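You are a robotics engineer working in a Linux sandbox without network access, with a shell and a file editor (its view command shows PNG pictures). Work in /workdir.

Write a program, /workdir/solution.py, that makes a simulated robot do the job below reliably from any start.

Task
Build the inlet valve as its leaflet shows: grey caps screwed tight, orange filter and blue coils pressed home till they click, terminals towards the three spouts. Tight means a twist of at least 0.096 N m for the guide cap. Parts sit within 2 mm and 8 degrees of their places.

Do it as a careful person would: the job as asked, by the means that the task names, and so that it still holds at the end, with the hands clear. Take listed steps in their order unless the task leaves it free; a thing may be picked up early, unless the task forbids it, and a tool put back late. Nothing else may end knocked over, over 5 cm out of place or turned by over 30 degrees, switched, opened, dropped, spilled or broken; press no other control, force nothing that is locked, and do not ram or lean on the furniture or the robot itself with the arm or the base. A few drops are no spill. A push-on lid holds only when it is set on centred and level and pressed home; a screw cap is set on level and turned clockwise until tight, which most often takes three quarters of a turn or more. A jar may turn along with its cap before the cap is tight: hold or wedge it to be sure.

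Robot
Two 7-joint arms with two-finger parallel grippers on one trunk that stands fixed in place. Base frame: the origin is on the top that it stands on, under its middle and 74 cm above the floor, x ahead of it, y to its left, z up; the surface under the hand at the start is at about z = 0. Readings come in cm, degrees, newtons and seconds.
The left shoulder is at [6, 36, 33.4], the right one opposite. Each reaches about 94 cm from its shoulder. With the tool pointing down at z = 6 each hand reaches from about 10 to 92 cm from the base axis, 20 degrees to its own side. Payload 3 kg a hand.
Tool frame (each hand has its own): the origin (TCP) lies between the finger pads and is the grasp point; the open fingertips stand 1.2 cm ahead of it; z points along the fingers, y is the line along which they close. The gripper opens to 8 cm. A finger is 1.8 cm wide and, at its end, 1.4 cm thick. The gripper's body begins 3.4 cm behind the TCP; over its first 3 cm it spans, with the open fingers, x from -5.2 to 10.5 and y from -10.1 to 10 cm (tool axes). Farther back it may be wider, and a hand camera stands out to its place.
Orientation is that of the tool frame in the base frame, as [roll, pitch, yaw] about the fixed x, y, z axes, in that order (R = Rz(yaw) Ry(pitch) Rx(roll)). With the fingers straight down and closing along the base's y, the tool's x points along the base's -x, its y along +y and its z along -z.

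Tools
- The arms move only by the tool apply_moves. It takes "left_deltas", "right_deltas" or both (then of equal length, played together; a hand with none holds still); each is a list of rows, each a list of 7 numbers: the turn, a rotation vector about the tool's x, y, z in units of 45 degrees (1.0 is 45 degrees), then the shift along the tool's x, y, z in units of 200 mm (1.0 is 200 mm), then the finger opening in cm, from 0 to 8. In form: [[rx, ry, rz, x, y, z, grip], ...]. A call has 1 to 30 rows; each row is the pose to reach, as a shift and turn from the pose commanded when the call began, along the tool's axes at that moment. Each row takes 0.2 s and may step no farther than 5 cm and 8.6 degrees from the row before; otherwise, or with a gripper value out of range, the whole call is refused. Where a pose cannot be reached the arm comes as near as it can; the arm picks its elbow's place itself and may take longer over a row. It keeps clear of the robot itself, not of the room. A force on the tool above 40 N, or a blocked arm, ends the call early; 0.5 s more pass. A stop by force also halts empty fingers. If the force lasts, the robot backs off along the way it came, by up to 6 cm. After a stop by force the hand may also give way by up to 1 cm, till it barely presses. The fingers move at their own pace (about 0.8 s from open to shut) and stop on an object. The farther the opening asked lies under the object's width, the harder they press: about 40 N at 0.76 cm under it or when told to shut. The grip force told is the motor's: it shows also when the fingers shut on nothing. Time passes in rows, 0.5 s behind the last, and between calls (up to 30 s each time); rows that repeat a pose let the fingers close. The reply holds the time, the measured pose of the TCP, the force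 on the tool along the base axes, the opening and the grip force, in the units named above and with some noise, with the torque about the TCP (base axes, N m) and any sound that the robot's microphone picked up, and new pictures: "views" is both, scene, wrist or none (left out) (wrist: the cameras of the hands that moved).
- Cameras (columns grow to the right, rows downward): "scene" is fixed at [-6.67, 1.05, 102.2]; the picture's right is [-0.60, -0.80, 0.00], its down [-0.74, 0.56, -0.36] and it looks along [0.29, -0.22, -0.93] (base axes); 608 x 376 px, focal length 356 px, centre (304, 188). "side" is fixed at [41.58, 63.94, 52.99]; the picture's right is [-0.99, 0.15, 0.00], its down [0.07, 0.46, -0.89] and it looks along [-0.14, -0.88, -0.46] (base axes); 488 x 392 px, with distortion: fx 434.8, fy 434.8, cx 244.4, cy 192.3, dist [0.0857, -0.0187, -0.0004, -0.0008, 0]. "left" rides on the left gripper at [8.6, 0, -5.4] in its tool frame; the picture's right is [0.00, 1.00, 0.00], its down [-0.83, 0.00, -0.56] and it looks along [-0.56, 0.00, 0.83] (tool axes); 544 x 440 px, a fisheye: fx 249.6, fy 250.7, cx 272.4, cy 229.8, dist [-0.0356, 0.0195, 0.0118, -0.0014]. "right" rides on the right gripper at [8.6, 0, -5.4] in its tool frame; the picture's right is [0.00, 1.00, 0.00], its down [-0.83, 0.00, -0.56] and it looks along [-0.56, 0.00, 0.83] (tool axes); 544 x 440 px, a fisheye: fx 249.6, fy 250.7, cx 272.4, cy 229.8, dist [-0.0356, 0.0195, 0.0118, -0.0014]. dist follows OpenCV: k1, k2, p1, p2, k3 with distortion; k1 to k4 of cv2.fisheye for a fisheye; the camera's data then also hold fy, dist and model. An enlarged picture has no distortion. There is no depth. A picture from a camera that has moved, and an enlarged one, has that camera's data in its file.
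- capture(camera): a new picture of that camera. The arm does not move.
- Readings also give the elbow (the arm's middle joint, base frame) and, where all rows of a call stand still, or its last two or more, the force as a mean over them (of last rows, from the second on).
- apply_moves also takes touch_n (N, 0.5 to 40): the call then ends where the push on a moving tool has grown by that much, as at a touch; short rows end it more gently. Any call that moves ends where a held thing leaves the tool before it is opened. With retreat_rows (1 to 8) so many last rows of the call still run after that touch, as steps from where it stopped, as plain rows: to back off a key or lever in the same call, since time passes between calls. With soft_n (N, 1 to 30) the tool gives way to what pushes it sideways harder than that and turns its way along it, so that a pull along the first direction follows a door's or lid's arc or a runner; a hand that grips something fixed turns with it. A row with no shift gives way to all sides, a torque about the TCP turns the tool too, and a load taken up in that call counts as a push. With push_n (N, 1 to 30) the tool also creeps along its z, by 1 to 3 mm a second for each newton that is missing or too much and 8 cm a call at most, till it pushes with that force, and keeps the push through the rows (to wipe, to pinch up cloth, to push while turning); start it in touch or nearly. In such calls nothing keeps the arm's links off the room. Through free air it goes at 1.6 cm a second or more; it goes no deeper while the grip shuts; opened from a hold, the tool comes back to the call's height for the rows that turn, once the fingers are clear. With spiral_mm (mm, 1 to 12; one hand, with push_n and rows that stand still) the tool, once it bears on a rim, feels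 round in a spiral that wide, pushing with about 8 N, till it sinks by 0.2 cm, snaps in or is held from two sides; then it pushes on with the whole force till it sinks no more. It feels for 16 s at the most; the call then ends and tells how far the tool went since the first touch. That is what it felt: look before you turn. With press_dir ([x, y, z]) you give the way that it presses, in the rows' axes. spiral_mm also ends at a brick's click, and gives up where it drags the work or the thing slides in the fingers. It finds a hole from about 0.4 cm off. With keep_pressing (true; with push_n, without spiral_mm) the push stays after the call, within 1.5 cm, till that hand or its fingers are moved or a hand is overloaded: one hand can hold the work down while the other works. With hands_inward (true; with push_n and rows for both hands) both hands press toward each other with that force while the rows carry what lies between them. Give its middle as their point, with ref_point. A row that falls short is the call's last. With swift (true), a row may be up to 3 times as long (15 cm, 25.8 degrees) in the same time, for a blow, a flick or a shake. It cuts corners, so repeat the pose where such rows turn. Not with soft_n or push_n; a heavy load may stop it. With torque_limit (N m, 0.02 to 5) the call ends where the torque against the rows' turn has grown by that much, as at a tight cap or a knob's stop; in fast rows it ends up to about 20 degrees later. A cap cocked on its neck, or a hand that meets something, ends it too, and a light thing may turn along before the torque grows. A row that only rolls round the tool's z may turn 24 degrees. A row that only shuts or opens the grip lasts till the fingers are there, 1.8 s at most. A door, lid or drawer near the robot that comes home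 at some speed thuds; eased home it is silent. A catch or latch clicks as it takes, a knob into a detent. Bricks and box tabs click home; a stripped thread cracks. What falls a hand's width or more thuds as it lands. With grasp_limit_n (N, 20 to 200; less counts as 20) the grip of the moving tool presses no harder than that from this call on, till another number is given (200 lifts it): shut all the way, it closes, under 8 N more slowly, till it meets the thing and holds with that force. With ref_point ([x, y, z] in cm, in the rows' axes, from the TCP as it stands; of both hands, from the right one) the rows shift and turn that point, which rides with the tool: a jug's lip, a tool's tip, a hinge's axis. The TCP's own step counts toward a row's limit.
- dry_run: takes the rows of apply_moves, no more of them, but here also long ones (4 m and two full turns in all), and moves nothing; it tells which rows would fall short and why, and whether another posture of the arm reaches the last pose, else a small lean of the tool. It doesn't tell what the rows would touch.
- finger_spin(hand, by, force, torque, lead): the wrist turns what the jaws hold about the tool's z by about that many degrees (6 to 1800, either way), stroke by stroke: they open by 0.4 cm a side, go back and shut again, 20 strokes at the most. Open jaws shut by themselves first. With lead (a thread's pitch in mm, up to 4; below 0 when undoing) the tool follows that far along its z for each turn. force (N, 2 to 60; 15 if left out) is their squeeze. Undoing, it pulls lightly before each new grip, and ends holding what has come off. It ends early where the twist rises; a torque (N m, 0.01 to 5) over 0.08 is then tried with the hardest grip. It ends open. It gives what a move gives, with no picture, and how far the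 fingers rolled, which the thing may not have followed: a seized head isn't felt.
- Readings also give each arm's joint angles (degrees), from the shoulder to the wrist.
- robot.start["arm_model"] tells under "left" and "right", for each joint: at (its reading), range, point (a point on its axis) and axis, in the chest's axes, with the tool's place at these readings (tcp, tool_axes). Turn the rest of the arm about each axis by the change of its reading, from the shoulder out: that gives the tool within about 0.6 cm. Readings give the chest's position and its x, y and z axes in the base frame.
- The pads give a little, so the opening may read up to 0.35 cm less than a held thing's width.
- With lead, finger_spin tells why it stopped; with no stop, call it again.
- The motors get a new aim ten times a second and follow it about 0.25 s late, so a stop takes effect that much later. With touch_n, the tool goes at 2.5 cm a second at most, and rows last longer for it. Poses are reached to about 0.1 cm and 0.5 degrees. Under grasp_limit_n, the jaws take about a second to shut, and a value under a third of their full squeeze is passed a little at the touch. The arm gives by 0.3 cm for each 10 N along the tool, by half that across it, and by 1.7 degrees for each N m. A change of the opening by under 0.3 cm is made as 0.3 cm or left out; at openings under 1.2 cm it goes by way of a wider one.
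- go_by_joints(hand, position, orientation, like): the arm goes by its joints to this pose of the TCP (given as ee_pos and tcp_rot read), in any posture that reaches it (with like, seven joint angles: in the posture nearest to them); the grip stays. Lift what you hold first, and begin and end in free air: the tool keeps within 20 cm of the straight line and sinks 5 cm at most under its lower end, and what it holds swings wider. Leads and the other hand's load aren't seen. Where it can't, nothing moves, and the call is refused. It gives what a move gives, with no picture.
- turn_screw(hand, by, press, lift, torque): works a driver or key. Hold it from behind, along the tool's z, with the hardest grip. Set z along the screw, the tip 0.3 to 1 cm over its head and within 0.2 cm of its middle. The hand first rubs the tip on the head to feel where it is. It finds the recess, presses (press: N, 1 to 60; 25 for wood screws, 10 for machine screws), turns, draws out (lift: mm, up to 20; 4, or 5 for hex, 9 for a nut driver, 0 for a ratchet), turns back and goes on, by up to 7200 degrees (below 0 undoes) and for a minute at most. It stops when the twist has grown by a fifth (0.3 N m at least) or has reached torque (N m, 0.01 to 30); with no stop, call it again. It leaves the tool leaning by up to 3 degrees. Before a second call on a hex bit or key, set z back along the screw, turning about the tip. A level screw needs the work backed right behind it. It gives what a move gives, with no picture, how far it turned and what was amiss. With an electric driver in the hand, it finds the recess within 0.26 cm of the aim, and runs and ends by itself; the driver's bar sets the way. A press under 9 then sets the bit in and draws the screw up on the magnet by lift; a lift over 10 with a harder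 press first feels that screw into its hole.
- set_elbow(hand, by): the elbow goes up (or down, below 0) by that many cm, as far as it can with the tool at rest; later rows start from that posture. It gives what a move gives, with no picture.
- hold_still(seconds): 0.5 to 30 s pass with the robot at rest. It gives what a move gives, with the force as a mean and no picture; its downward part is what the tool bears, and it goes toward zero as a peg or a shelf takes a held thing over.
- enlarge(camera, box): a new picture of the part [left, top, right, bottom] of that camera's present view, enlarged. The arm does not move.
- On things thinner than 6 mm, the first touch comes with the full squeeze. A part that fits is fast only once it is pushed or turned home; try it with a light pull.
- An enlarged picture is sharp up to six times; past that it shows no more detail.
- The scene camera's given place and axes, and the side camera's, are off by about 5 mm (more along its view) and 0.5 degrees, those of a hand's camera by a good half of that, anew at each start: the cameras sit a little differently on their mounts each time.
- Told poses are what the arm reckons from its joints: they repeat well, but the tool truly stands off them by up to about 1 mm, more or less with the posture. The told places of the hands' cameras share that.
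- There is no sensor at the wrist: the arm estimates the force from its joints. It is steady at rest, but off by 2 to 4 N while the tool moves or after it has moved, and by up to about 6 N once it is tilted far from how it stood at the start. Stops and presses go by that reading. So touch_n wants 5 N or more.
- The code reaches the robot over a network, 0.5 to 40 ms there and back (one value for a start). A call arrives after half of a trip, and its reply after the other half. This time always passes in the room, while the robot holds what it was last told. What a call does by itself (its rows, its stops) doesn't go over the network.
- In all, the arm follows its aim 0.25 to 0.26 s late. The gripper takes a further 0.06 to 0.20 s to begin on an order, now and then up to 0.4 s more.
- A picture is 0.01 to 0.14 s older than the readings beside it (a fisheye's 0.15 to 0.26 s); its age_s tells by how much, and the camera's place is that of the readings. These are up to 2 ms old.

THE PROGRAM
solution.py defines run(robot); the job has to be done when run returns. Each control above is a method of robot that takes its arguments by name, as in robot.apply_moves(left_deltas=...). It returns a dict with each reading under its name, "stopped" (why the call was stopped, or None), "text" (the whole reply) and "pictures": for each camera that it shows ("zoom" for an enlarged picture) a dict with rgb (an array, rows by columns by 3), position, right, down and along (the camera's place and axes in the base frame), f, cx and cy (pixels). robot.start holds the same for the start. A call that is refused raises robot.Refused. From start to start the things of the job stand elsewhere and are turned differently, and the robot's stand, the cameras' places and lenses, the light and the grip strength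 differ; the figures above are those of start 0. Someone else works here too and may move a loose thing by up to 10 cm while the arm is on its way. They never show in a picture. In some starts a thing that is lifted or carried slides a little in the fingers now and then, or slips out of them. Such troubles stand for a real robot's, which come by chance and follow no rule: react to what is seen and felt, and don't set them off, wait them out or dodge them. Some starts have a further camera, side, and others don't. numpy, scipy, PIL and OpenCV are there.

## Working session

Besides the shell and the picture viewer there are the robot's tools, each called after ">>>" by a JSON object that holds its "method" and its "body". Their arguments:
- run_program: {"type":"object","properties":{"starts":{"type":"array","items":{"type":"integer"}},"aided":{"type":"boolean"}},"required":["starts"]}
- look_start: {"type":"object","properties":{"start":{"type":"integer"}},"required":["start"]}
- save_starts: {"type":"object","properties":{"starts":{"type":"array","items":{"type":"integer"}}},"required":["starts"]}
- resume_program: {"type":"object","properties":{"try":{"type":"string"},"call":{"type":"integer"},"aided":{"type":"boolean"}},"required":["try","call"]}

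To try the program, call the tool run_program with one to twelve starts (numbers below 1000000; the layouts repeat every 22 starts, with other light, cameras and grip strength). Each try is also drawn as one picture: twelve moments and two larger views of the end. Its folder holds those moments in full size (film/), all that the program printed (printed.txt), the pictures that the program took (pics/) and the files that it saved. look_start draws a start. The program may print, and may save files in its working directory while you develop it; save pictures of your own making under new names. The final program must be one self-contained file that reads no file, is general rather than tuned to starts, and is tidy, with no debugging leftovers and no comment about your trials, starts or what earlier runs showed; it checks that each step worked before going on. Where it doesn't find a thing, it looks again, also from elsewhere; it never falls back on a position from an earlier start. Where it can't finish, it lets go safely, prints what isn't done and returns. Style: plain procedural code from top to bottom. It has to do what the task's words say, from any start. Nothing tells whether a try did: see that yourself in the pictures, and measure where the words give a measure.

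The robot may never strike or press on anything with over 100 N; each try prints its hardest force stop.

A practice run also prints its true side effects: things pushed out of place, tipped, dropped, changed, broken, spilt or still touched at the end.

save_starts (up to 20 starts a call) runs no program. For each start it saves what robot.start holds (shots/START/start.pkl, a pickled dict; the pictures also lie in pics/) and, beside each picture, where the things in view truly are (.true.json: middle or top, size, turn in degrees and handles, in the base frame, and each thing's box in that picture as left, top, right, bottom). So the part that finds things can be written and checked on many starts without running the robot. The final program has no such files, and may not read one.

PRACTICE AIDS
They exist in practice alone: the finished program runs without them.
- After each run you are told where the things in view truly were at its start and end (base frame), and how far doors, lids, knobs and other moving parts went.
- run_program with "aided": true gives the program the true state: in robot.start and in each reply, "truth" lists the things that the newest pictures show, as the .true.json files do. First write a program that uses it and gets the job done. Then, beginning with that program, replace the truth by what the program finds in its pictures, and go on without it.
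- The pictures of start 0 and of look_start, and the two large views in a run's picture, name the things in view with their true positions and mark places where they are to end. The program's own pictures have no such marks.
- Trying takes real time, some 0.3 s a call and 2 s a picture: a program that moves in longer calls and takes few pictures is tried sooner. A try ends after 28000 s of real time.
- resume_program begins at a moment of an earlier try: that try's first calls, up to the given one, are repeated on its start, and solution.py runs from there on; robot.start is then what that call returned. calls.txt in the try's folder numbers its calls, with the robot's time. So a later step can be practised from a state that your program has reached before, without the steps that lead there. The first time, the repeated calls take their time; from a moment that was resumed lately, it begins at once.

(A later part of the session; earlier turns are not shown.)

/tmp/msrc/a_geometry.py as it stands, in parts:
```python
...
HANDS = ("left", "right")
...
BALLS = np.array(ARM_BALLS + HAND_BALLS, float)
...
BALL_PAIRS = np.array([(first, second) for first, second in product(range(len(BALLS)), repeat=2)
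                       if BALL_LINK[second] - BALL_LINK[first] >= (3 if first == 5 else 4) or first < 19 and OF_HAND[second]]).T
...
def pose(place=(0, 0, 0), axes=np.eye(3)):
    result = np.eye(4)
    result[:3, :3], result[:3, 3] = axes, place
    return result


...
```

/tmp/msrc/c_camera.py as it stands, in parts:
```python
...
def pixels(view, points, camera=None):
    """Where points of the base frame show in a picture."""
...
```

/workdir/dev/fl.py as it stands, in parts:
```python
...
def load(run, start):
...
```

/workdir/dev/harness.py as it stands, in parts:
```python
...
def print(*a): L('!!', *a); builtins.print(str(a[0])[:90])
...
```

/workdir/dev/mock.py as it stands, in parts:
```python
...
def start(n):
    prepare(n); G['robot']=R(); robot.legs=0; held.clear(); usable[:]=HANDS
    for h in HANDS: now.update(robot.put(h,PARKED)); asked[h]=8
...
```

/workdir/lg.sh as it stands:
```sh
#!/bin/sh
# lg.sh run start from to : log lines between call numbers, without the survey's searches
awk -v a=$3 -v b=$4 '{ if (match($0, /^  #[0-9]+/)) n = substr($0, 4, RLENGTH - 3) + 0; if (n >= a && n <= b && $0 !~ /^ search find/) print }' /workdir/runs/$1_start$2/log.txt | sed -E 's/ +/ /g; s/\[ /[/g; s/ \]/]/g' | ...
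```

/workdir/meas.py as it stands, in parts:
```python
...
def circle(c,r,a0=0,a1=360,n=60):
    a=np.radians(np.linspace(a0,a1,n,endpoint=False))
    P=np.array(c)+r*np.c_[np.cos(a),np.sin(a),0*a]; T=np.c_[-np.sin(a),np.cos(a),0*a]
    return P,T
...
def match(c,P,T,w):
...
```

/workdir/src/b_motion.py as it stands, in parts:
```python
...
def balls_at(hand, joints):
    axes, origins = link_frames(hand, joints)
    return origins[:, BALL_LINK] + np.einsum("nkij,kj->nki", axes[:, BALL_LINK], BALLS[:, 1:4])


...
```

```bash
cd /workdir && ./lg.sh 035 0 183 300 250
```

```text
 #183 316s ap l n2 {'touch_n': 15} [26.15 -18.49 7.31] q[33 37 36 118 -36 38 34] F[1.9, -1.2, -1.3] op 1.76 0.1
 #184 317s ap l n3 [26.22 -18.42 14.04] q[28 29 43 119 -29 43 29] F[1.5, -1.0, -0.4] op 1.76 0.0
 fit[30] check_fitted diaphragm share 0.90 at [26.16 -18.54 3.74] tilt 2.9 moved [0.07 -0.02 -0.04] [-2.65 -1.02 0.03] TRUE [26.0, -18.5, 3.8] tilt 0 yaw 23.0
STEP #186
TAKE diaphragm left at [20.88 10.47 0.65] hold 0 0 ((0, 0), (0, 0)) lean -0 fits True cost 4.7 open 2.8 way 2 h14 #186 real 1018
 #187 322s ap l n1 [26.2 -18.43 14.01] q[28 29 43 119 -29 43 29] F[1.2, -1.2, -0.4] op 2.76 0.1
 #188 325s go l dq 2 [27.8 -3.11 20.24] q[-29 43 96 139 -58 69 10] F[2.7, -0.1, -2.3] op 2.76 0.0
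 #189 REFUSED go_by_joints was refused: it found no way there; nothing moved [-59. 61. 99. 168. -75. 64. 18.]
 #190 326s go l dq 2 [25.81 4.89 15.81] q[-44 52 98 154 -66 65 14] F[3.0, -0.6, -2.3] op 2.76 0.1
 #191 REFUSED go_by_joints was refused: it found no way there; nothing moved [-59. 61. 99. 168. -75. 64. 18.]
 #192 327s go l dq 2 [23.66 7.96 14.64] q[-51 56 98 161 -70 64 16] F[2.7, -0.7, 1.8] op 2.76 0.1
 #193 REFUSED go_by_joints was refused: it found no way there; nothing moved [-59. 61. 99. 168. -75. 64. 18.]
 #194 329s ap l n2 [20.85 10.44 13.99] q[-72 33 117 171 -53 38 5] F[1.8, -0.4, -0.7] op 2.76 0.0
 #195 REFUSED go_by_joints was refused: it found no way there; nothing moved [-59. 61. 99. 168. -75. 64. 18.]
 #196 REFUSED go_by_joints was refused: it found no way there; nothing moved [-66. 47. 108. 170. -64. 51. 11.]
 #197 330s ap l n1 [20.97 10.63 14.88] q[-74 36 118 171 -52 41 3] F[0.8, -1.0, -2.8] op 2.76 0.1
 #198 REFUSED go_by_joints was refused: it found no way there; nothing moved [-59. 61. 99. 168. -75. 64. 18.]
 #199 330s ap l n1 [20.86 10.47 13.98] q[-72 33 117 171 -53 38 5] F[0.4, -0.2, 1.2] op 2.76 0.1
 #200 REFUSED go_by_joints was refused: it found no way there; nothing moved [-67. 50. 108. 166. -63. 66. 23.]
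 #201 331s go l dq 1 [22.93 12.33 14.71] q[-69 42 112 168 -58 53 15] F[-0.1, -2.0, -0.1] op 2.76 0.1
 #202 REFUSED go_by_joints was refused: it found no way there; nothing moved [-67. 50. 108. 166. -63. 66. 23.]
 #203 332s ap l n2 [24.99 14.82 14.93] q[-73 41 113 167 -56 58 19] F[0.0, -1.3, -0.2] op 2.76 0.1
 #204 REFUSED go_by_joints was refused: it found no way there; nothing moved [-59. 61. 99. 168. -75. 64. 18.]
 #205 334s ap l n3 [20.86 10.37 14.04] q[-70 35 114 171 -55 40 7] F[2.3, -0.1, -0.4] op 2.76 0.1
 #206 336s go l dq 0 [20.89 10.41 21.02] q[-64 66 115 167 -60 72 13] F[0.1, 0.8, -1.0] op 2.76 0.1
 #207 REFUSED go_by_joints was refused: it found no way there; nothing moved [-59. 61. 99. 168. -75. 64. 18.]
 #208 REFUSED go_by_joints was refused: it found no way there; nothing moved [-62. 64. 107. 167. -67. 68. 16.]
 #209 337s ap l n2 [21.02 10.35 17.43] q[-67 52 114 169 -59 58 11] F[-0.2, -0.3, 1.8] op 2.76 0.0
 #210 REFUSED go_by_joints was refused: it found no way there; nothing moved [-59. 61. 99. 168. -75. 64. 18.]
 #211 338s ap l n2 [20.88 10.46 13.98] q[-70 35 114 171 -55 40 6] F[-0.6, 1.1, 1.4] op 2.76 0.1
!! the left arm finds no way to the posture planned
STEP #212
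TAKE diaphragm left at [14.29 -17.57 0.65] hold 0 0 ((0, 0), (0, 0)) lean -0 fits True cost 5.6 open 2.8 way 3 h14 #212 real 1052
 #213 343s ap l n1 [20.88 10.45 14.01] q[-70 35 114 171 -55 40 6] F[0.3, 0.2, 1.6] op 2.76 0.1
 #214 345s go l dq 0 [29.29 -7.81 23.62] q[-29 24 102 143 -84 59 -16] F[1.3, 1.2, 0.1] op 2.76 0.1
 #215 347s go l dq 2 [17.99 -9.41 13.97] q[-9 50 82 138 -65 57 -46] F[3.3, -1.8, 0.5] op 2.76 0.1
 #216 348s ap l n3 [14.3 -17.52 13.99] q[10 53 76 124 -63 60 -44] F[1.2, 1.9, -0.2] op 2.76 0.0
 search look_at diaphragm 1.01 [14.29 -17.57 0.65] off 0.00 tilt 0
 fit[31] look_at diaphragm share 0.93 at [14.31 -17.55 0.65] tilt 0.0 moved [0.02 0.02 -0.] [-0.01 -0.01 0.02] TRUE [14.2, -17.5, 0.7] tilt 0 yaw -150.0
 #219 350s ap l n1 [14.36 -17.57 14.02] q[9 53 76 124 -64 60 -44] F[0.7, 0.0, -1.4] op 2.76 0.0
 #220 354s ap l n10 {'touch_n': 8} [14.23 -17.58 4.88] q[17 59 64 122 -73 54 -40] F[1.7, 1.1, 1.4] op 2.76 0.1
 #221 356s ap l n3 {'touch_n': 8} [14.3 -17.53 1.83] q[19 61 60 120 -76 51 -38] F[-1.3, 2.8, 1.6] op 2.76 0.1
 #222 358s ap l n1 {'grasp_limit_n': 20} [14.32 -17.52 2.] q[19 61 60 120 -76 52 -39] F[3.2, 2.5, 4.1] op 0.57 21.9
 #223 360s ap l n2 {'touch_n': 15} [14.36 -17.55 3.93] q[17 60 63 121 -74 53 -39] F[0.4, 0.5, -2.6] op 0.57 21.4
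 #224 361s ap l n4 [14.33 -17.43 13.99] q[9 53 76 124 -63 60 -44] F[1.7, -0.6, -2.8] op 0.57 22.0
 #225 362s ap l n3 [18.01 -9.47 13.96] q[-9 50 82 138 -65 56 -46] F[-1.0, -1.3, 1.6] op 0.57 21.6
 fit[32] look_at_held diaphragm share 0.77 at [18.06 -9.49 12.75] tilt 1.2 moved [0.07 -0. -0.14] [0.04 1.23 -0.05] TRUE [17.9, -9.5, 12.6] tilt 1 yaw -155.0
STEP #227
INSERT ('diaphragm', 0.0, 5.2) #227
 #228 365s go l dq 1 [36.72 -4.86 16.57] q[-10 40 72 122 -53 73 -30] F[-1.1, 0.0, -0.9] op 0.57 21.7
 #229 368s go l dq 0 [29.58 -19.34 13.95] q[42 27 26 116 -17 41 18] F[1.0, 0.4, 0.1] op 0.57 21.4
 fit[33] seen_shift valve share 0.72 at [27.51 -18.54 2.17] tilt 0.1 moved [-0.02 -0.02 -0.] [-0.01 -0.01 0.03] 
 #232 370s ap l n3 [26.15 -13.21 14.04] q[39 17 28 131 -14 35 17] F[0.6, 0.0, 2.3] op 0.57 21.5
 #233 374s ap l n8 {'touch_n': 8} [26.06 -13.45 6.83] q[44 27 22 130 -22 27 24] F[1.5, 0.3, 0.5] op 0.57 21.6
 fit[34] look_at_held diaphragm share 0.73 at [26.14 -13.47 5.56] tilt 0.1 moved [-0.05 0.02 -0.11] [0.12 0.38 0.03] TRUE [26.1, -13.4, 5.4] tilt 1 yaw -50.0
 goal [26.1 -13.32 5.14]
 #236 376s ap l n1 {'touch_n': 8} [26.14 -13.34 6.19] q[44 28 22 129 -22 27 23] F[1.1, 1.9, 1.8] op 0.57 21.5
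 #237 379s ap l n12 {'touch_n': 6} [26.12 -13.27 5.49] q[44 29 21 129 -23 26 24] F[0.7, 0.8, 3.0] op 0.57 21.1 stopped in row 10 (left hand): TOUCH
 #238 385s ap l n3 {'push_n': 10, 'spiral_mm': 3} [26.11 -13.29 5.11] q[45 29 21 128 -23 27 24] F[-1.0, 1.7, -0.4] op 0.57 21.9 the left tool went since the first touch: [0.01, 0.0, -0.34] stopped in row 3 (left hand): it sank and bears again, or is 
 LEFT diaphragm [0.01 0.03 -0.03] True
 #239 386s ap l n1 [26.12 -13.29 5.1] q[45 29 21 128 -23 27 24] F[0.0, -0.2, -1.8] op 1.76 0.1
 #240 388s ap l n2 {'touch_n': 15} [26.14 -13.32 7.07] q[43 27 22 129 -21 29 23] F[1.2, -1.8, -1.7] op 1.76 0.1
 #241 389s ap l n3 [26.14 -13.25 14.01] q[39 17 28 130 -13 37 18] F[1.2, -0.3, -0.1] op 1.76 0.2
 fit[35] check_fitted diaphragm share 0.91 at [26.12 -13.28 3.87] tilt 3.2 moved [0.02 0.06 0.07] [-3.12 0.24 0.34] TRUE [26.0, -13.3, 3.8] tilt 0 yaw -47.0
STEP #243
TAKE diaphragm left at [20.88 10.47 0.65] hold 0 0 ((0, 0), (0, 0)) lean -0 fits True cost 5.1 open 2.8 way 2 h14 #243 real 1136
 #244 392s ap l n1 [26.13 -13.28 13.98] q[39 17 28 130 -13 37 18] F[1.1, -0.3, 0.1] op 2.77 0.1
 #245 394s go l dq 3 [35.63 4.38 28.51] q[83 -22 -29 149 -45 51 19] F[0.9, -1.2, -1.6] op 2.77 0.1
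 #246 REFUSED go_by_joints was refused: it found no way there; nothing moved [121. -61. -81. 168. -75. 64. 18.]
 #247 396s go l dq 4 [32.87 9.62 24.15] q[97 -39 -50 159 -57 54 16] F[3.1, -0.1, -1.5] op 2.77 0.0
 #248 REFUSED go_by_joints was refused: it found no way there; nothing moved [121. -61. -81. 168. -75. 64. 18.]
 #249 397s go l dq 3 [28.23 10.28 19.09] q[113 -55 -69 163 -70 63 19] F[0.9, 1.1, 0.7] op 2.77 0.1
 #250 REFUSED go_by_joints was refused: it found no way there; nothing moved [121. -61. -81. 168. -75. 64. 18.]
 #251 398s ap l n3 [20.89 10.47 14.05] q[113 -40 -70 170 -60 44 9] F[1.4, -1.5, 1.5] op 2.77 0.1
 #252 REFUSED go_by_joints was refused: it found no way there; nothing moved [121. -61. -81. 168. -75. 64. 18.]
 #253 REFUSED go_by_joints was refused: it found no way there; nothing moved [117. -51. -76. 169. -67. 54. 14.]
 #254 399s ap l n1 [20.85 10.5 14.41] q[112 -41 -69 170 -59 45 8] F[2.9, 1.1, -1.5] op 2.77 0.1
 #255 REFUSED go_by_joints was refused: it found no way there; nothing moved [121. -61. -81. 168. -75. 64. 18.]
 #256 400s ap l n1 [20.82 10.5 14.03] q[112 -38 -68 170 -58 42 8] F[2.2, 0.5, 1.8] op 2.77 0.1
 #257 401s go l dq 5 [20.92 10.47 20.96] q[113 -62 -62 167 -57 68 11] F[0.5, 0.8, 0.0] op 2.77 0.1
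 #258 REFUSED go_by_joints was refused: it found no way there; nothing moved [121. -61. -81. 168. -75. 64. 18.]
 #259 402s go l dq 5 [21.08 10.23 17.48] q[117 -59 -71 168 -64 64 14] F[2.8, 1.8, 2.6] op 2.77 0.2
 #260 REFUSED go_by_joints was refused: it found no way there; nothing moved [121. -61. -81. 168. -75. 64. 18.]
 #261 404s ap l n2 [20.88 10.45 13.98] q[110 -35 -65 171 -55 40 6] F[0.1, -2.0, 1.4] op 2.77 0.1
 #262 REFUSED go_by_joints was refused: it found no way there; nothing moved [121. -61. -81. 168. -75. 64. 18.]
 #263 REFUSED go_by_joints was refused: it found no way there; nothing moved [115. -48. -73. 169. -65. 52. 12.]
 #264 405s ap l n1 [20.92 10.54 14.67] q[108 -37 -64 171 -54 41 6] F[-0.4, -1.2, -1.7] op 2.77 0.0
 #265 REFUSED go_by_joints was refused: it found no way there; nothing moved [121. -61. -81. 168. -75. 64. 18.]
 #266 405s ap l n1 [20.91 10.53 14.03] q[109 -35 -65 171 -55 40 6] F[0.0, -0.3, 1.0] op 2.77 0.0
!! the left arm finds no way to the posture planned
STEP #267
TAKE diaphragm left at [20.88 10.47 0.65] hold 0 0 ((0, 0), (0, 0)) lean -0 fits True cost 8.6 open 2.8 way 2 h9 #267 real 1155
 #268 408s ap l n1 [20.91 10.54 14.03] q[109 -35 -65 171 -55 40 6] F[0.0, -0.3, 0.9] op 2.77 0.0
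 #269 413s go l dq 3 [41.76 17.02 38.49] q[80 -80 -79 160 -144 10 86] F[-0.7, 0.7, 2.6] op 2.77 0.1
 #270 REFUSED go_by_joints was refused: it found no way there; nothing moved [127. -71. -96. 166. -91. 70. 23.]
 #271 415s go l dq 2 [37.1 7.15 23.95] q[104 -73 -87 162 -119 38 57] F[1.1, 3.0, 2.2] op 2.77 0.0
 #272 REFUSED go_by_joints was refused: it found no way there; nothing moved [127. -71. -96. 166. -91. 70. 23.]
 #273 REFUSED go_by_joints was refused: it found no way there; nothing moved [116. -73. -92. 165. -105. 55. 39.]
 #274 REFUSED go_by_joints was refused: it found no way there; nothing moved [110. -74. -89. 164. -112. 48. 48.]
 #275 416s ap l n2 [33.57 6.33 19.5] q[110 -56 -87 162 -109 32 55] F[0.9, 1.1, 1.3] op 2.77 0.1
 #276 420s go l dq 3 [36.4 13.12 41.51] q[89 -47 -21 166 -100 90 19] F[1.0, -1.0, -3.0] op 2.77 0.0
 #277 REFUSED go_by_joints was refused: it found no way there; nothing moved [127. -71. -96. 166. -91. 70. 23.]
 #278 422s go l dq 1 [35.39 12.52 24.88] q[109 -58 -59 166 -96 80 21] F[2.2, 0.7, 0.8] op 2.77 0.1
 #279 REFUSED go_by_joints was refused: it found no way there; nothing moved [127. -71. -96. 166. -91. 70. 23.]
 #280 REFUSED go_by_joints was refused: it found no way there; nothing moved [119. -65. -78. 166. -94. 76. 22.]
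 #281 REFUSED go_by_joints was refused: it found no way there; nothing moved [114. -62. -69. 166. -95. 79. 21.]
 #282 423s ap l n2 [33. 11.8 20.54] q[106 -48 -62 166 -89 64 22] F[3.0, -0.5, 3.2] op 2.77 0.1
 #283 432s go l dq 5 [38.27 13.55 35.07] q[89 -86 -67 164 -76 49 -6] F[-1.1, 0.0, 2.9] op 2.77 0.0
 #284 REFUSED go_by_joints was refused: it found no way there; nothing moved [127. -71. -96. 166. -91. 70. 23.]
 #285 REFUSED go_by_joints was refused: it found no way there; nothing moved [109. -81. -82. 165. -85. 62. 9.]
 #286 434s go l dq 1 [34.17 9.67 27.58] q[100 -85 -74 164 -82 56 2] F[0.2, 1.9, 0.3] op 2.77 0.1
 #287 REFUSED go_by_joints was refused: it found no way there; nothing moved [109. -81. -82. 165. -85. 62. 9.]
 #288 435s ap l n3 [29.46 8.14 20.64] q[101 -50 -73 167 -67 33 1] F[1.1, 1.1, 1.1] op 2.77 0.1
 #289 440s go l dq 3 [39.33 -14.85 22.48] q[124 28 -62 130 -127 34 -43] F[0.6, 1.5, 2.3] op 2.77 0.0
 #290 442s go l dq 4 [44.64 3.89 22.03] q[125 -16 -79 148 -108 47 -7] F[2.0, -1.5, -0.2] op 2.77 0.0
 #291 REFUSED go_by_joints was refused: it found no way there; nothing moved [127. -71. -96. 166. -91. 70. 23.]
 #292 443s go l dq 3 [36.4 9.24 13.37] q[127 -42 -88 157 -99 58 8] F[3.1, -0.7, 1.8] op 2.77 0.0
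 #293 REFUSED go_by_joints was refused: it found no way there; nothing moved [127. -71. -96. 166. -91. 70. 23.]
 #294 REFUSED go_by_joints was refused: it found no way there; nothing moved [127. -59. -92. 162. -96. 66. 15.]
 #295 444s ap l n3 [29.25 10.29 10.24] q[128 -47 -91 162 -92 56 15] F[1.9, -0.8, 0.0] op 2.77 0.1
 #296 REFUSED go_by_joints was refused: it found no way there; nothing moved [127. -71. -96. 166. -91. 70. 23.]
 #297 445s ap l n3 [29.26 10.32 10.25] q[128 -47 -91 162 -92 56 15] F[0.1, -2.5, 1.3] op 2.77 0.0 left hand out of reach, approached as far as the arm can: row 1 (row 1: the arm would meet the robot's body; short by 2.8 cm and 5.0 degrees)
!! the left hand does not get to where it should
 #299 447s ap l n2 {'touch_n': 15} [29.26 10.33 10.46] q[127 -47 -91 162 -91 56 15] F[1.7, -1.6, -1.3] op 2.77 0.0 left hand out of reach, approached as far as the arm can: row 1 (row 1: the arm would meet the robot's body; short by 0.7 cm and 0.0 de
!! the left hand does not get to where it should
!! Not fitted: diaphragm, plunger, plunger, plunger, cap, cap, cap, coil, coil, coil
END 447s real 1232 cpu 145 rss 213 {'command': 2, 'draw_map': 3, 'route': 14, 'search': 55, 'fit': 16, 'take_stock': 63, 'plan_fetch': 37, 'plan_direct': 12, 'plan_fitting': 2, 'plan_put_down': 3}
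```

```bash
cd /workdir && cat > dev/ref3.py <<'EOF'
import re,glob,sys,numpy as np
src=open('/workdir/src/a_geometry.py').read()+open('/workdir/src/b_motion.py').read()
exec(src)
np.set_printoptions(precision=1,suppress=True,linewidth=200)
acc=[];ref=[];gl=[]
for f in sorted(glob.glob('/workdir/runs/03[1-9]_start*/log.txt')):
    last=None
    for l in open(f):
        m=re.match(r'  #\d+ \d+s (go|ap) ([lr]) .*? q\[([^\]]*)\]',l)
        if m:
            q=np.array(m[3].split(),float); h={'l':'left','r':'right'}[m[2]]; last=(h,q)
            if 'stopped' in l or 'out of reach' in l: continue
            (acc if m[1]=='go' else gl).append((h,q))
        m=re.match(r'  #\d+ REFUSED go_by.*\[([^\]]*)\]',l)
        if m and last:
            q=np.array(m[1].split(),float)
            if np.abs(q-last[1]).max()<25: ref.append((last[0],q,last[1],f.split('/')[-2]))
print(len(acc),len(ref),len(gl))
import pickle; pickle.dump((acc,ref,gl),open('/tmp/ref3.pkl','wb'))
def own(h,q):
    c=balls_at(h,q)[0]; a,b=BALL_PAIRS; d=norm(c[a]-c[b],axis=-1)-BALLS[a,4]-BALLS[b,4]; i=d.argmin(); return d[i],a[i],b[i]
seen=set()
for h,q,q0,f in ref:
    k=(h,tuple(q))
    if k in seen: continue
    seen.add(k); print('REF',f,h[0],q,'own %.1f %d %d'%own(h,q), 'from', q0, '%.1f'%own(h,q0)[0])
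for h,q in acc:
    if q[3]>=163: print('ACC',h[0],q,'own %.1f %d %d'%own(h,q))
EOF
python dev/ref3.py | cut -c1-200 | head -170
```

```text
4416 228 4550
REF 033_start5 r [-44.  80.  94. 162. -84.  82. -92.] own -0.5 5 19 from [-28.  69.  86. 148. -62.  96. -87.] 8.2
REF 033_start5 r [-48.  59.  99. 163. -72.  63. -98.] own 0.0 5 19 from [ -52.   38.  104.  165.  -60.   44. -104.] 0.9
REF 033_start5 r [ -50.   48.  102.  164.  -66.   53. -101.] own 0.4 5 19 from [ -52.   38.  104.  165.  -60.   44. -104.] 0.9
REF 033_start5 r [-49.  60. 100. 164. -71.  64. -99.] own -0.3 5 19 from [ -54.   40.  106.  165.  -59.   46. -105.] 1.2
REF 033_start5 r [ -52.   50.  103.  165.  -65.   55. -102.] own 0.1 5 19 from [ -54.   40.  106.  165.  -59.   46. -105.] 1.2
REF 033_start5 r [-50.  61. 101. 164. -71.  65. -99.] own -0.2 5 19 from [ -56.   42.  108.  166.  -58.   48. -106.] 1.1
REF 033_start5 r [ -53.   51.  104.  165.  -65.   56. -103.] own 0.2 5 19 from [ -56.   42.  108.  166.  -58.   48. -106.] 1.1
REF 033_start5 r [ -51.   41.  102.  165.  -62.   46. -102.] own 0.4 5 19 from [ -56.   42.  108.  166.  -58.   48. -107.] 1.1
REF 033_start6 r [-76.  56.  99. 166. -72.  60.  28.] own -1.5 5 19 from [-74.  46.  99. 164. -51.  53.  21.] 2.2
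REF 033_start6 r [-75.  52.  99. 165. -62.  57.  25.] own 0.2 5 19 from [-74.  46.  99. 164. -51.  53.  21.] 2.2
REF 033_start6 r [-80.  47. 104. 167. -65.  51.  24.] own -0.7 5 19 from [-84.  37. 109. 168. -58.  42.  19.] 0.3
REF 033_start6 r [-80.  46. 105. 167. -64.  50.  23.] own -0.5 5 19 from [-85.  35. 110. 168. -56.  40.  18.] 0.7
REF 033_start6 r [-76.  56.  99. 166. -72.  60. -77.] own -1.5 5 19 from [-76.  61. 119. 156. -57.  65. -62.] 6.9
REF 033_start6 r [-80.  47. 104. 167. -65.  51. -81.] own -0.7 5 19 from [-84.  37. 109. 168. -57.  42. -86.] 0.4
REF 033_start6 r [-81.  46. 105. 167. -64.  50. -82.] own -0.5 5 19 from [-85.  35. 111. 168. -56.  40. -86.] 0.8
REF 033_start6 r [-80.  46. 105. 167. -64.  50. -82.] own -0.5 5 19 from [-85.  35. 110. 168. -56.  41. -87.] 0.7
REF 033_start6 r [ -66.   51.  107.  166.  -61.   42. -176.] own 0.5 5 19 from [ -55.   48.  112.  165.  -54.   26. -152.] 2.5
REF 033_start6 r [ -76.   56.   99.  166.  -72.   60. -197.] own -1.5 5 19 from [ -67.   50.  108.  166.  -60.   41. -176.] 0.8
REF 033_start6 r [ -71.   54.  103.  166.  -67.   51. -186.] own -0.6 5 19 from [ -67.   50.  108.  166.  -60.   41. -176.] 0.8
REF 033_start6 r [ -80.   46.  104.  167.  -65.   50. -201.] own -0.7 5 19 from [ -84.   36.  109.  168.  -58.   41. -206.] 0.3
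REF 033_start6 r [ -80.   46.  104.  167.  -65.   51. -202.] own -0.7 5 19 from [ -84.   36.  109.  168.  -57.   42. -206.] 0.4
REF 033_start6 r [ -80.   46.  105.  167.  -64.   50. -202.] own -0.5 5 19 from [ -85.   35.  110.  168.  -56.   40. -207.] 0.7
REF 033_start6 r [-61.   1.  73. 157. 128. -10. -80.] own 7.9 5 23 from [-45. -11.  71. 160. 104.   7. -93.] 10.8
REF 033_start7 r [-57.  87.  87. 167. -55. 103.  68.] own -0.6 5 19 from [-67.  72.  94. 165. -50.  96.  60.] 1.5
REF 033_start7 r [-47.  60.  91. 167. -49.  85.  48.] own 0.5 5 19 from [-58.  63.  95. 169. -44.  85.  55.] 0.7
REF 033_start7 r [-94.  65.  96. 162. -77.  68. -11.] own -0.0 5 19 from [-82.  64.  95. 160. -76.  68.   4.] 1.0
REF 033_start7 r [-105.   64.   96.  164.  -76.   67.  -27.] own -1.0 5 19 from [-93.  72.  95. 161. -80.  74. -10.] 0.3
REF 033_start7 r [-100.   65.   96.  163.  -77.   67.  -19.] own -0.6 5 19 from [-93.  72.  95. 161. -80.  74. -10.] 0.3
REF 033_start7 r [-107.   59.   99.  164.  -73.   62.  -29.] own -0.6 5 19 from [-93.  72.  95. 161. -80.  74. -11.] 0.3
REF 033_start7 r [-100.   65.   97.  163.  -76.   68.  -20.] own -0.4 5 19 from [-93.  72.  95. 161. -80.  74. -11.] 0.3
REF 034_start1 l [  97.   24.  -10.   14.  -23.   22. -136.] own 19.0 18 29 from [ 108.    4.  -16.   16.  -37.   22. -130.] 18.9
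REF 034_start1 l [  97.   25.   -9.   14.  -23.   21. -135.] own 19.0 18 29 from [ 108.    4.  -16.   16.  -37.   22. -130.] 18.9
REF 034_start1 l [  24.  -21.   47.   79.  -79.   27. -113.] own 18.7 18 29 from [  32.  -29.   35.   63.  -59.   41. -132.] 18.3
REF 034_start1 l [  25.  -21.   46.   79.  -79.   27. -113.] own 18.7 18 29 from [  32.  -29.   35.   63.  -59.   41. -132.] 18.3
REF 034_start1 l [  28.  -25.   41.   71.  -69.   34. -123.] own 18.5 18 29 from [  32.  -29.   35.   63.  -59.   41. -132.] 18.3
REF 034_start1 l [ -25.  -19.  112.   25.  -37.   33. -116.] own 18.5 18 29 from [  -5.  -22.  131.   11.  -21.   41. -110.] 18.1
REF 034_start1 l [ -25.  -20.  111.   25.  -37.   33. -117.] own 18.5 18 29 from [  -5.  -22.  131.   11.  -21.   41. -110.] 18.1
REF 034_start1 l [  32.  -14.   62.   47.  -86.    2. -199.] own 20.8 18 31 from [  41.  -23.   66.   36.  -91.  -12. -192.] 19.3
REF 034_start1 l [ 37. -27.  44.  95.  -4.  59. -92.] own 17.1 18 29 from [  45.  -34.   31.   97.  -16.   65. -106.] 16.1
REF 034_start10 l [ -33.   -1. -101.   56.  -98.   78. -150.] own 16.3 18 29 from [ -14.   -8.  -90.   37.  -96.  100. -127.] 11.9
REF 034_start10 l [135.  31.  96.  62. 125.  78. 102.] own 15.8 18 37 from [147.  19.  91.  44. 105.  98. 109.] 13.8
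REF 034_start10 l [134.  32.  94.  63. 125.  77. 103.] own 16.0 18 37 from [147.  19.  91.  44. 105.  98. 109.] 13.8
REF 034_start15 l [  57.  -42.  115.   58. -114.   92.  111.] own 14.8 18 37 from [ 58. -30. 114.  60. -99. 112. 108.] 11.7
REF 034_start15 l [  58.  -41.  114.   57. -115.   93.  112.] own 14.7 18 37 from [ 58. -30. 114.  60. -99. 112. 108.] 11.7
REF 034_start15 l [  47.    9.  101.   49. -157.  127.   47.] own 7.7 18 37 from [  54.   -6.  108.   52. -137.  147.   29.] 5.3
REF 034_start15 l [  47.   10.  102.   50. -157.  126.   47.] own 7.8 18 37 from [  54.   -6.  108.   52. -137.  147.   29.] 5.3
REF 034_start15 l [  53.   19.  112.   40. -149.  117.   28.] own 11.1 18 37 from [  52.    1.  102.   50. -146.  137.   38.] 6.4
REF 034_start15 l [  52.   22.  112.   39. -148.  117.   28.] own 11.1 18 37 from [  52.    1.  102.   50. -146.  137.   38.] 6.4
REF 034_start15 l [  56.    9.   81.   44. -152.  139.   38.] own 6.1 18 37 from [  53.    7.  101.   43. -140.  125.   34.] 9.1
REF 034_start15 l [  57.    9.   82.   44. -153.  140.   37.] own 6.0 18 37 from [  53.    7.  101.   43. -140.  125.   34.] 9.1
REF 034_start15 l [  55.    8.   91.   43. -146.  132.   36.] own 7.6 18 37 from [  53.    7.  101.   43. -140.  125.   34.] 9.1
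REF 034_start16 l [  81.  -16.   70.   64. -110.  100.  -48.] own 13.6 18 39 from [ 71. -10.  74.  49. -95. 113. -45.] 11.1
REF 034_start16 l [ 29. -41.  52.  56. -60. 106. -45.] own 12.4 18 39 from [ 12. -22.  42.  54. -42. 111. -68.] 12.2
REF 034_start16 l [  39.  -20.   41.   68.  -71.   32. -173.] own 20.7 18 29 from [  25.  -10.   45.   66.  -71.   42. -151.] 19.1
REF 034_start16 l [  23.  -13.   55.   58.  -72.   35. -161.] own 19.9 18 29 from [  25.  -10.   45.   66.  -71.   42. -151.] 19.1
REF 034_start16 l [  24.  -12.   55.   56.  -73.   33. -160.] own 19.8 18 29 from [  25.  -10.   45.   66.  -71.   42. -151.] 19.1
REF 034_start16 l [  66.  -26.   94.  104. -118.   98. -139.] own 12.9 18 29 from [  50.  -19.  112.   81.  -97.   81. -148.] 15.8
REF 034_start7 l [-14. -80.  -4. 148. -51.  84.  -2.] own 15.5 18 39 from [ -8. -60. -10. 134. -32.  82.  13.] 16.8
REF 034_start7 l [-13. -79.  -5. 147. -53.  84.  -2.] own 15.5 18 39 from [ -8. -60. -10. 134. -32.  82.  13.] 16.8
REF 034_start7 l [  7. -72.  45.  29.  26. 125.  75.] own 7.4 18 37 from [ 20. -59.  40.  43.  21. 140.  73.] 4.7
REF 034_start7 l [ -16.   -2.   79.  147. -112.  143.  -24.] own 4.2 18 39 from [ -4.  11.  99. 127. -92. 125. -23.] 7.8
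REF 034_start7 l [ -18.   -2.   79.  147. -111.  143.  -25.] own 4.2 18 39 from [ -4.  11.  99. 127. -92. 125. -23.] 7.8
REF 034_start7 l [ -10.    4.   89.  137. -102.  134.  -23.] own 6.0 18 39 from [ -4.  11.  99. 127. -92. 125. -23.] 7.8
REF 034_start8 l [-26. -32.  36.  27.  10. -20. -12.] own 18.3 18 37 from [-19. -15.  37.  11.  26.   0. -29.] 20.7
REF 034_start8 l [-27. -32.  36.  27.  10. -18. -13.] own 18.6 18 37 from [-19. -15.  37.  11.  26.   0. -29.] 20.7
REF 034_start8 l [ 56. -62. 116.  82. -55. 138. -65.] own 8.0 16 28 from [ 50. -51.  96.  75. -37. 121. -74.] 10.1
REF 034_start8 l [ 57. -62. 116.  82. -56. 138. -65.] own 8.0 16 28 from [ 50. -51.  96.  75. -37. 121. -74.] 10.1
REF 034_start8 l [ 137.   -3.  -34.   69.   13.   34. -186.] own 21.5 18 38 from [ 130.  -17.  -42.   54.   28.   40. -192.] 21.3
REF 034_start8 l [ 104.   -7.   -4.   47.    8.   91. -171.] own 16.9 18 29 from [  90.  -27.  -10.   57.   12.   90. -187.] 17.3
REF 034_start8 l [ 105.   -7.   -4.   48.    6.   91. -172.] own 17.0 18 29 from [  90.  -27.  -10.   57.   12.   90. -187.] 17.3
REF 034_start8 l [ -6. -29.  46.  59.  84. 118.  43.] own 9.5 18 37 from [-10. -41.  41.  79.  75. 134.  44.] 6.5
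REF 034_start8 l [ -7. -27.  46.  58.  82. 117.  43.] own 9.7 18 37 from [-10. -41.  41.  79.  75. 134.  44.] 6.5
REF 034_start8 l [-21. -25.  19.  98. 100.  97.  62.] own 12.0 18 37 from [-12. -29.  30.  84.  88. 110.  53.] 10.3
REF 035_start0 l [-59.  61.  99. 168. -75.  64.  18.] own 7.2 0 22 from [-44.  52.  98. 154. -66.  65.  14.] 14.0
REF 035_start0 l [-66.  47. 108. 170. -64.  51.  11.] own 6.4 0 22 from [-72.  33. 117. 171. -53.  38.   5.] 6.3
REF 035_start0 l [-67.  50. 108. 166. -63.  66.  23.] own 8.5 0 22 from [-69.  42. 112. 168. -58.  53.  15.] 7.6
REF 035_start0 l [-62.  64. 107. 167. -67.  68.  16.] own 8.0 0 22 from [-64.  66. 115. 167. -60.  72.  13.] 8.4
REF 035_start0 l [121. -61. -81. 168. -75.  64.  18.] own 6.2 5 22 from [113. -55. -69. 163. -70.  63.  19.] 9.4
REF 035_start0 l [117. -51. -76. 169. -67.  54.  14.] own 5.8 5 22 from [113. -40. -70. 170. -60.  44.   9.] 5.5
REF 035_start0 l [115. -48. -73. 169. -65.  52.  12.] own 5.9 5 22 from [110. -35. -65. 171. -55.  40.   6.] 5.2
REF 035_start0 l [ 116.  -73.  -92.  165. -105.   55.   39.] own 7.7 5 22 from [ 104.  -73.  -87.  162. -119.   38.   57.] 8.7
REF 035_start0 l [ 110.  -74.  -89.  164. -112.   48.   48.] own 8.2 5 22 from [ 104.  -73.  -87.  162. -119.   38.   57.] 8.7
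REF 035_start0 l [119. -65. -78. 166. -94.  76.  22.] own 7.4 5 22 from [109. -58. -59. 166. -96.  80.  21.] 8.5
REF 035_start0 l [114. -62. -69. 166. -95.  79.  21.] own 7.8 5 22 from [109. -58. -59. 166. -96.  80.  21.] 8.5
REF 035_start0 l [109. -81. -82. 165. -85.  62.   9.] own 7.8 5 22 from [ 89. -86. -67. 164. -76.  49.  -6.] 9.0
REF 035_start0 l [127. -59. -92. 162. -96.  66.  15.] own 9.4 5 22 from [127. -42. -88. 157. -99.  58.   8.] 11.9
REF 035_start0 l [127. -71. -96. 166. -91.  70.  23.] own 7.2 5 22 from [128. -47. -91. 162. -92.  56.  15.] 9.4
REF 035_start1 r [-92. -10.  44. 160. 135.  10.   0.] own 9.3 5 23 from [-88.  10.  30. 160. 153. -11.  12.] 8.0
REF 035_start13 r [ 21.  -0. -22. 162. 121.  -4. -47.] own 9.1 0 23 from [ -1.  14. -11. 158. 140. -28. -69.] 8.3
REF 035_start13 l [ 49.  75.  63.  52. -61.  79. -67.] own 16.5 18 29 from [ 30.  70.  67.  76. -63.  75. -72.] 16.6
REF 035_start13 l [ 56.  66.  40.  54. -39.  72. -72.] own 16.9 18 29 from [ 47.  73.  61.  56. -59.  77. -68.] 16.7
REF 035_start13 l [ 52.  69.  51.  55. -49.  74. -70.] own 16.8 18 29 from [ 47.  73.  61.  56. -59.  77. -68.] 16.7
REF 035_start13 l [ 56.  62.  41.  52. -37.  76. -73.] own 16.4 18 29 from [ 47.  73.  61.  56. -59.  77. -68.] 16.7
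REF 035_start13 l [ 52.  68.  51.  54. -48.  77. -70.] own 16.5 18 29 from [ 47.  73.  61.  56. -59.  77. -68.] 16.7
REF 035_start13 l [ 65.  63.  25.  43. -30.  69. -81.] own 16.6 18 29 from [ 74.  58.  13.  33. -25.  69. -90.] 16.1
REF 035_start13 l [ 56.  67.  39.  54. -39.  70. -72.] own 17.1 18 29 from [ 59.  66.  42.  43. -47.  72. -77.] 16.5
REF 035_start13 l [ 74.  69.   1.  44.  -1.  67. -87.] own 16.5 18 29 from [ 64.  59.   8.  48. -16.  79. -79.] 15.6
REF 035_start5 l [119. -56. -81. 166. -72.  59. -17.] own 7.2 5 22 from [110. -38. -67. 154. -62.  55. -12.] 13.4
REF 035_start5 l [ 119.  -56.  -81.  166.  -72.   59. -197.] own 7.2 5 22 from [ 115.  -48.  -67.  164.  -64.   62. -179.] 8.9
REF 035_start5 l [ -61.   56.   99.  166.  -72.   59. -197.] own 8.2 0 22 from [ -40.   50.   89.  150.  -64.   67. -177.] 15.2
REF 035_start5 l [ -65.   45.  105.  167.  -64.   50. -202.] own 7.9 0 22 from [ -70.   35.  111.  168.  -56.   40. -206.] 7.6
REF 035_start5 l [-58.  45.  97. 166. -56.  54. -56.] own 8.1 0 22 from [-57.  42.  96. 166. -51.  53. -68.] 8.1
REF 035_start5 l [-59.  48.  98. 166. -61.  55. -43.] own 8.2 0 22 from [-60.  40.  99. 167. -52.  50. -59.] 7.6
REF 035_start5 l [-60.  52.  98. 166. -67.  57. -30.] own 8.2 0 22 from [-63.  38. 103. 168. -53.  47. -48.] 7.2
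REF 035_start5 l [-61.  56.  99. 166. -72.  59. -17.] own 8.2 0 22 from [-65.  61. 113. 163. -60.  69. -21.] 10.4
REF 035_start5 l [-66.  44. 106. 167. -63.  49. -22.] own 7.9 0 22 from [-71.  33. 112. 169. -54.  39. -27.] 7.1
REF 035_start5 l [-64.  58. 108. 166. -65.  64. -20.] own 8.5 0 22 from [-68.  62. 116. 165. -58.  69. -22.] 9.5
REF 035_start5 l [-54.  32. 100. 167. -81.  41. -34.] own 7.7 0 22 from [-69.  36. 110. 168. -57.  41. -26.] 7.5
REF 035_start5 l [-62.  34. 105. 168. -69.  41. -30.] own 7.3 0 22 from [-69.  36. 110. 168. -57.  41. -26.] 7.5
REF 035_start5 l [-52.  50.  85. 165. -82.  51. -12.] own 8.7 0 22 from [-33.  34.  88. 156. -76.  46.  -7.] 13.3
REF 035_start5 l [-54.  31.  92. 167. -64.  34. -22.] own 7.6 0 22 from [-56.  12.  98. 169. -46.  18. -33.] 6.5
REF 035_start5 l [-55.  22.  95. 168. -55.  26. -28.] own 7.0 0 22 from [-56.  12.  98. 169. -46.  18. -33.] 6.5
REF 035_start5 l [-82.  37. 116. 166. -67.  32. -11.] own 9.0 0 22 from [-59.  18. 101. 169. -46.  24. -34.] 6.6
REF 035_start5 l [-67.  43. 101. 165. -74.  42. -12.] own 8.8 0 22 from [-84.  35. 118. 166. -64.  30. -13.] 9.1
REF 035_start5 l [-75.  40. 109. 166. -71.  37. -12.] own 8.6 0 22 from [-84.  35. 118. 166. -64.  30. -13.] 9.1
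REF 035_start6 r [  95.  -10.  -89.  148. -104.    8.  -66.] own 8.2 0 19 from [  80.    6.  -82.  150. -128.  -10.  -87.] 9.2
REF 035_start6 r [  78.   -4.  -83.  152. -130.   -5.  -99.] own 8.5 0 19 from [  64.   11.  -79.  155. -152.  -25. -116.] 6.5
REF 035_start6 r [  51.   15.  -75.  151. -155.  -26. -137.] own 7.9 0 27 from [  74.   -1.  -80.  149. -142.   -6. -123.] 10.7
REF 035_start7 r [-82. -23.  71. 159. 115.  -8. -92.] own 8.9 5 23 from [ -74.  -42.   70.  161.   99.    2. -110.] 10.5
REF 035_start7 r [-14. -32.  -3. 164.  79.  -2.  22.] own 15.5 1 16 from [ -5. -32. -20. 165.  97.  -8.  35.] 10.9
ACC r [ 27. -28. -18. 166.  70.   2. -28.] own 13.8 0 22
ACC r [  7. -23.  43. 166. 148. -25.   3.] own 4.5 5 23
ACC r [-43.  12.  22. 166. 139. -27.  67.] own 4.3 3 38
ACC r [-43.  12.  22. 165. 138. -28.  67.] own 5.2 3 38
ACC r [-27. -13.  38. 166. 147. -26.  30.] own 5.2 5 23
ACC r [-31. -40.  16. 166. -46.  35. -56.] own 4.7 5 19
ACC r [ 60.  73. -89. 163.  67.  63. -26.] own 9.8 0 22
ACC r [ 37.   8.  47. 167. 142. -10.  61.] own 4.1 5 23
ACC r [-74.  46.  99. 164. -51.  53.  21.] own 2.2 5 19
ACC r [ -55.   48.  112.  165.  -54.   26. -152.] own 2.5 5 19
ACC r [ -60.   51.  110.  166.  -58.   34. -164.] own 1.3 5 19
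ACC r [ -17.  -39.   73.  168.   60.   44. -120.] own 6.4 5 22
ACC r [-115.  -53.   87.  166.  122.   72.  -86.] own 7.1 5 22
ACC r [ 24.  -8. -53. 166. -11.  -4.  60.] own 9.5 0 22
ACC r [ -78.  -56.   77.  170.   70.   62. -196.] own 5.2 5 22
ACC r [  54.  -42.  -51.  166.   94.  -23. -112.] own 7.6 0 23
ACC r [-77.  60. 100. 163. -47.  92.  55.] own 3.3 5 19
ACC r [-67.  72.  94. 165. -50.  96.  60.] own 1.5 5 19
ACC r [-50.  88. 105. 166. -46.  94.  74.] own 2.6 5 19
ACC r [-53.  87.  96. 166. -51.  98.  71.] own 1.0 5 19
ACC l [-69.  42. 112. 168. -58.  53.  15.] own 7.6 0 22
ACC l [-64.  66. 115. 167. -60.  72.  13.] own 8.4 0 22
ACC l [113. -55. -69. 163. -70.  63.  19.] own 9.4 5 22
ACC l [113. -62. -62. 167. -57.  68.  11.] own 7.6 5 22
ACC l [117. -59. -71. 168. -64.  64.  14.] own 6.5 5 22
ACC l [  89.  -47.  -21.  166. -100.   90.   19.] own 12.5 5 22
ACC l [109. -58. -59. 166. -96.  80.  21.] own 8.5 5 22
ACC l [ 89. -86. -67. 164. -76.  49.  -6.] own 9.0 5 22
ACC l [100. -85. -74. 164. -82.  56.   2.] own 8.6 5 22
ACC r [130.  41. -93. 166.  61.  50.  31.] own 8.1 0 22
ACC r [-36. -37.  82. 166.  66.  41. -75.] own 7.2 5 22
ACC r [-60. -49.  70. 171.  57.  61. -31.] own 4.9 5 22
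ACC r [ 44.  23. -90. 165.  31.  38. -50.] own 8.5 0 22
ACC r [ 107.   27.  -99.  166.  -10.   29. -106.] own 7.1 0 20
ACC r [-58. -35.  70. 166.  50.  49.  42.] own 7.6 5 22
ACC r [-69. -27.  68. 164.  96.  -8. -21.] own 8.9 5 22
ACC r [-75. -24.  63. 166. 114. -24. -42.] own 6.0 5 23
ACC r [-85. -63.  84. 163.  76.  66. -96.] own 8.8 5 22
ACC r [-28. -37.  72. 168.  59.  42. -70.] own 6.4 5 22
ACC r [-22. -11. -35. 166. 140. -25. -76.] own 3.6 0 27
ACC r [ 74.   2. -16. 166.   4. -26.   9.] own 13.8 0 22
ACC r [ 35.   9. -13. 163.  74. -25. -29.] own 15.1 0 23
ACC r [ 23.  -8. -46. 168. 133. -22. -56.] own 2.6 0 23
ACC r [ 12.  -1. -13. 163. 118.  -4. -44.] own 10.0 0 23
ACC r [ 40. -15. -31. 166. 103.  19. -24.] own 9.6 0 23
ACC r [ 93.  74. -94. 166.  70. 103. 112.] own 8.1 0 22
ACC r [ 93.  86. -85. 171.  63. 100. 114.] own 5.5 0 22
ACC r [  58.  -14.  -29.  166.   71.   26. -113.] own 12.5 0 22
ACC r [-103.    3.   57.  163.  112.   -8.  -28.] own 8.9 5 23
```

```bash
cd /workdir && cat src/c_camera.py && ls shots | head -3 && ls shots/0 shots/0/pics && ls runs/035_start0 runs/035_start0/film | head -40
```

```text
# ---------------------------------------------------------------- cameras

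def view_of(picture, hand):
    """A hand camera's picture with the pose at which the camera is told to be."""
    told = pose(picture["position"], np.column_stack([picture[axis] for axis in ("right", "down", "along")]))
    return dict(picture, hand=hand, told=told, tool=tool(hand), opening=now[hand + "_opening"])


def camera_of(view):
    return view["told"] @ mount[view["hand"]]


def pixels(view, points, camera=None):
    """Where points of the base frame show in a picture."""
    camera = camera_of(view) if camera is None else camera
    local = (points - camera[:3, 3]) @ camera[:3, :3]
    if view.get("model") == "fisheye":
        angle = np.minimum(np.arctan2(np.hypot(local[..., :1], local[..., 1:2]), local[..., 2:]), 1.5)
        flat = unit(local[..., :2]) * angle * np.polyval([*view["dist"][::-1], 1], angle ** 2)
    else:
        flat = local[..., :2] / np.maximum(local[..., 2:], 0.1)
    return flat * (view["f"], view.get("fy", view["f"])) + (view["cx"], view["cy"])


def sample(image, places):
    """The image's values at a grid of pixel places, zero outside of it."""
    if not places.size:
        return np.zeros(places.shape[:2] + image.shape[2:])
    return cv2.remap(image, places.astype(np.float32), None, cv2.INTER_LINEAR)


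def let_settle():
    """Waits till a picture shows the arm at rest."""
    if not now["settled"]:
        command("hold_still", seconds=0.5)


def wide_view(hand):
    let_settle()
    view = view_of(command("capture", camera=hand)["pictures"][hand], hand)
    if hand not in bench_tint:
        learn_bench_tint(view)
    return view


def close_view(hand, point, radius):
    """An enlarged picture of what lies within a radius of a point."""
    let_settle()
    lens = lenses[hand]
    camera = tool(hand) @ inv(lens["tool"]) @ lens["told"] @ mount[hand]
    half = lens["f"] * np.arctan(radius / norm(point - camera[:3, 3]))
    size = np.array(lens["rgb"].shape[1::-1]) - 1.0
    centre = np.clip(pixels(lens, point, camera), half, size - half)
    return view_of(command("enlarge", camera=hand, box=[*map(float, centre - half), *map(float, centre + half)])
                   ["pictures"]["zoom"], hand)
0
1
10
shots/0:
pics
start.pkl

shots/0/pics:
000_left.json
000_left.png
000_left.true.json
000_right.json
000_right.png
000_right.true.json
000_scene.json
000_scene.png
000_scene.true.json
000_side.json
000_side.png
000_side.true.json
runs/035_start0:
calls.txt
film
film.png
fits.pkl
log.txt
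pics
printed.txt
solution.py
states.pkl
stock.pkl

runs/035_start0/film:
00_0s.png
01_35s.png
02_58s.png
03_79s.png
04_96s.png
05_145s.png
06_186s.png
07_218s.png
08_258s.png
09_307s.png
10_385s.png
11_447s.png
```

```bash
cd /workdir && cat > dev/ov.py <<'EOF'
import pickle,sys
from PIL import Image
exec(open('/workdir/src/a_geometry.py').read()+open('/workdir/src/b_motion.py').read()+open('/workdir/src/c_camera.py').read())
s=pickle.load(open('/workdir/shots/0/start.pkl','rb'))
outs=[]
for cam in ('scene','side'):
    p=s['pictures'][cam]; C=pose(p['position'],np.column_stack([p[a] for a in ('right','down','along')]))
    K=2 if cam=='scene' else 2
    im=cv2.resize(p['rgb'],None,fx=K,fy=K,interpolation=cv2.INTER_CUBIC).copy()
    for h in HANDS:
        c=balls_at(h,np.array(s[h+'_joint angles']))[0]
        for i in range(16,28):
            u=pixels(p,c[i][None],C)[0]*K; d=(c[i]-C[:3,3])@C[:3,2]
            if d>5: cv2.circle(im,(int(u[0]),int(u[1])),int(BALLS[i,4]*p['f']/d*K),(255,0,0) if i in(17,18,19,20,21) else (0,200,0),1)
    Image.fromarray(im).save(f'/workdir/v/ov_{cam}.png')
EOF
python dev/ov.py
```

```text
(no output)
```

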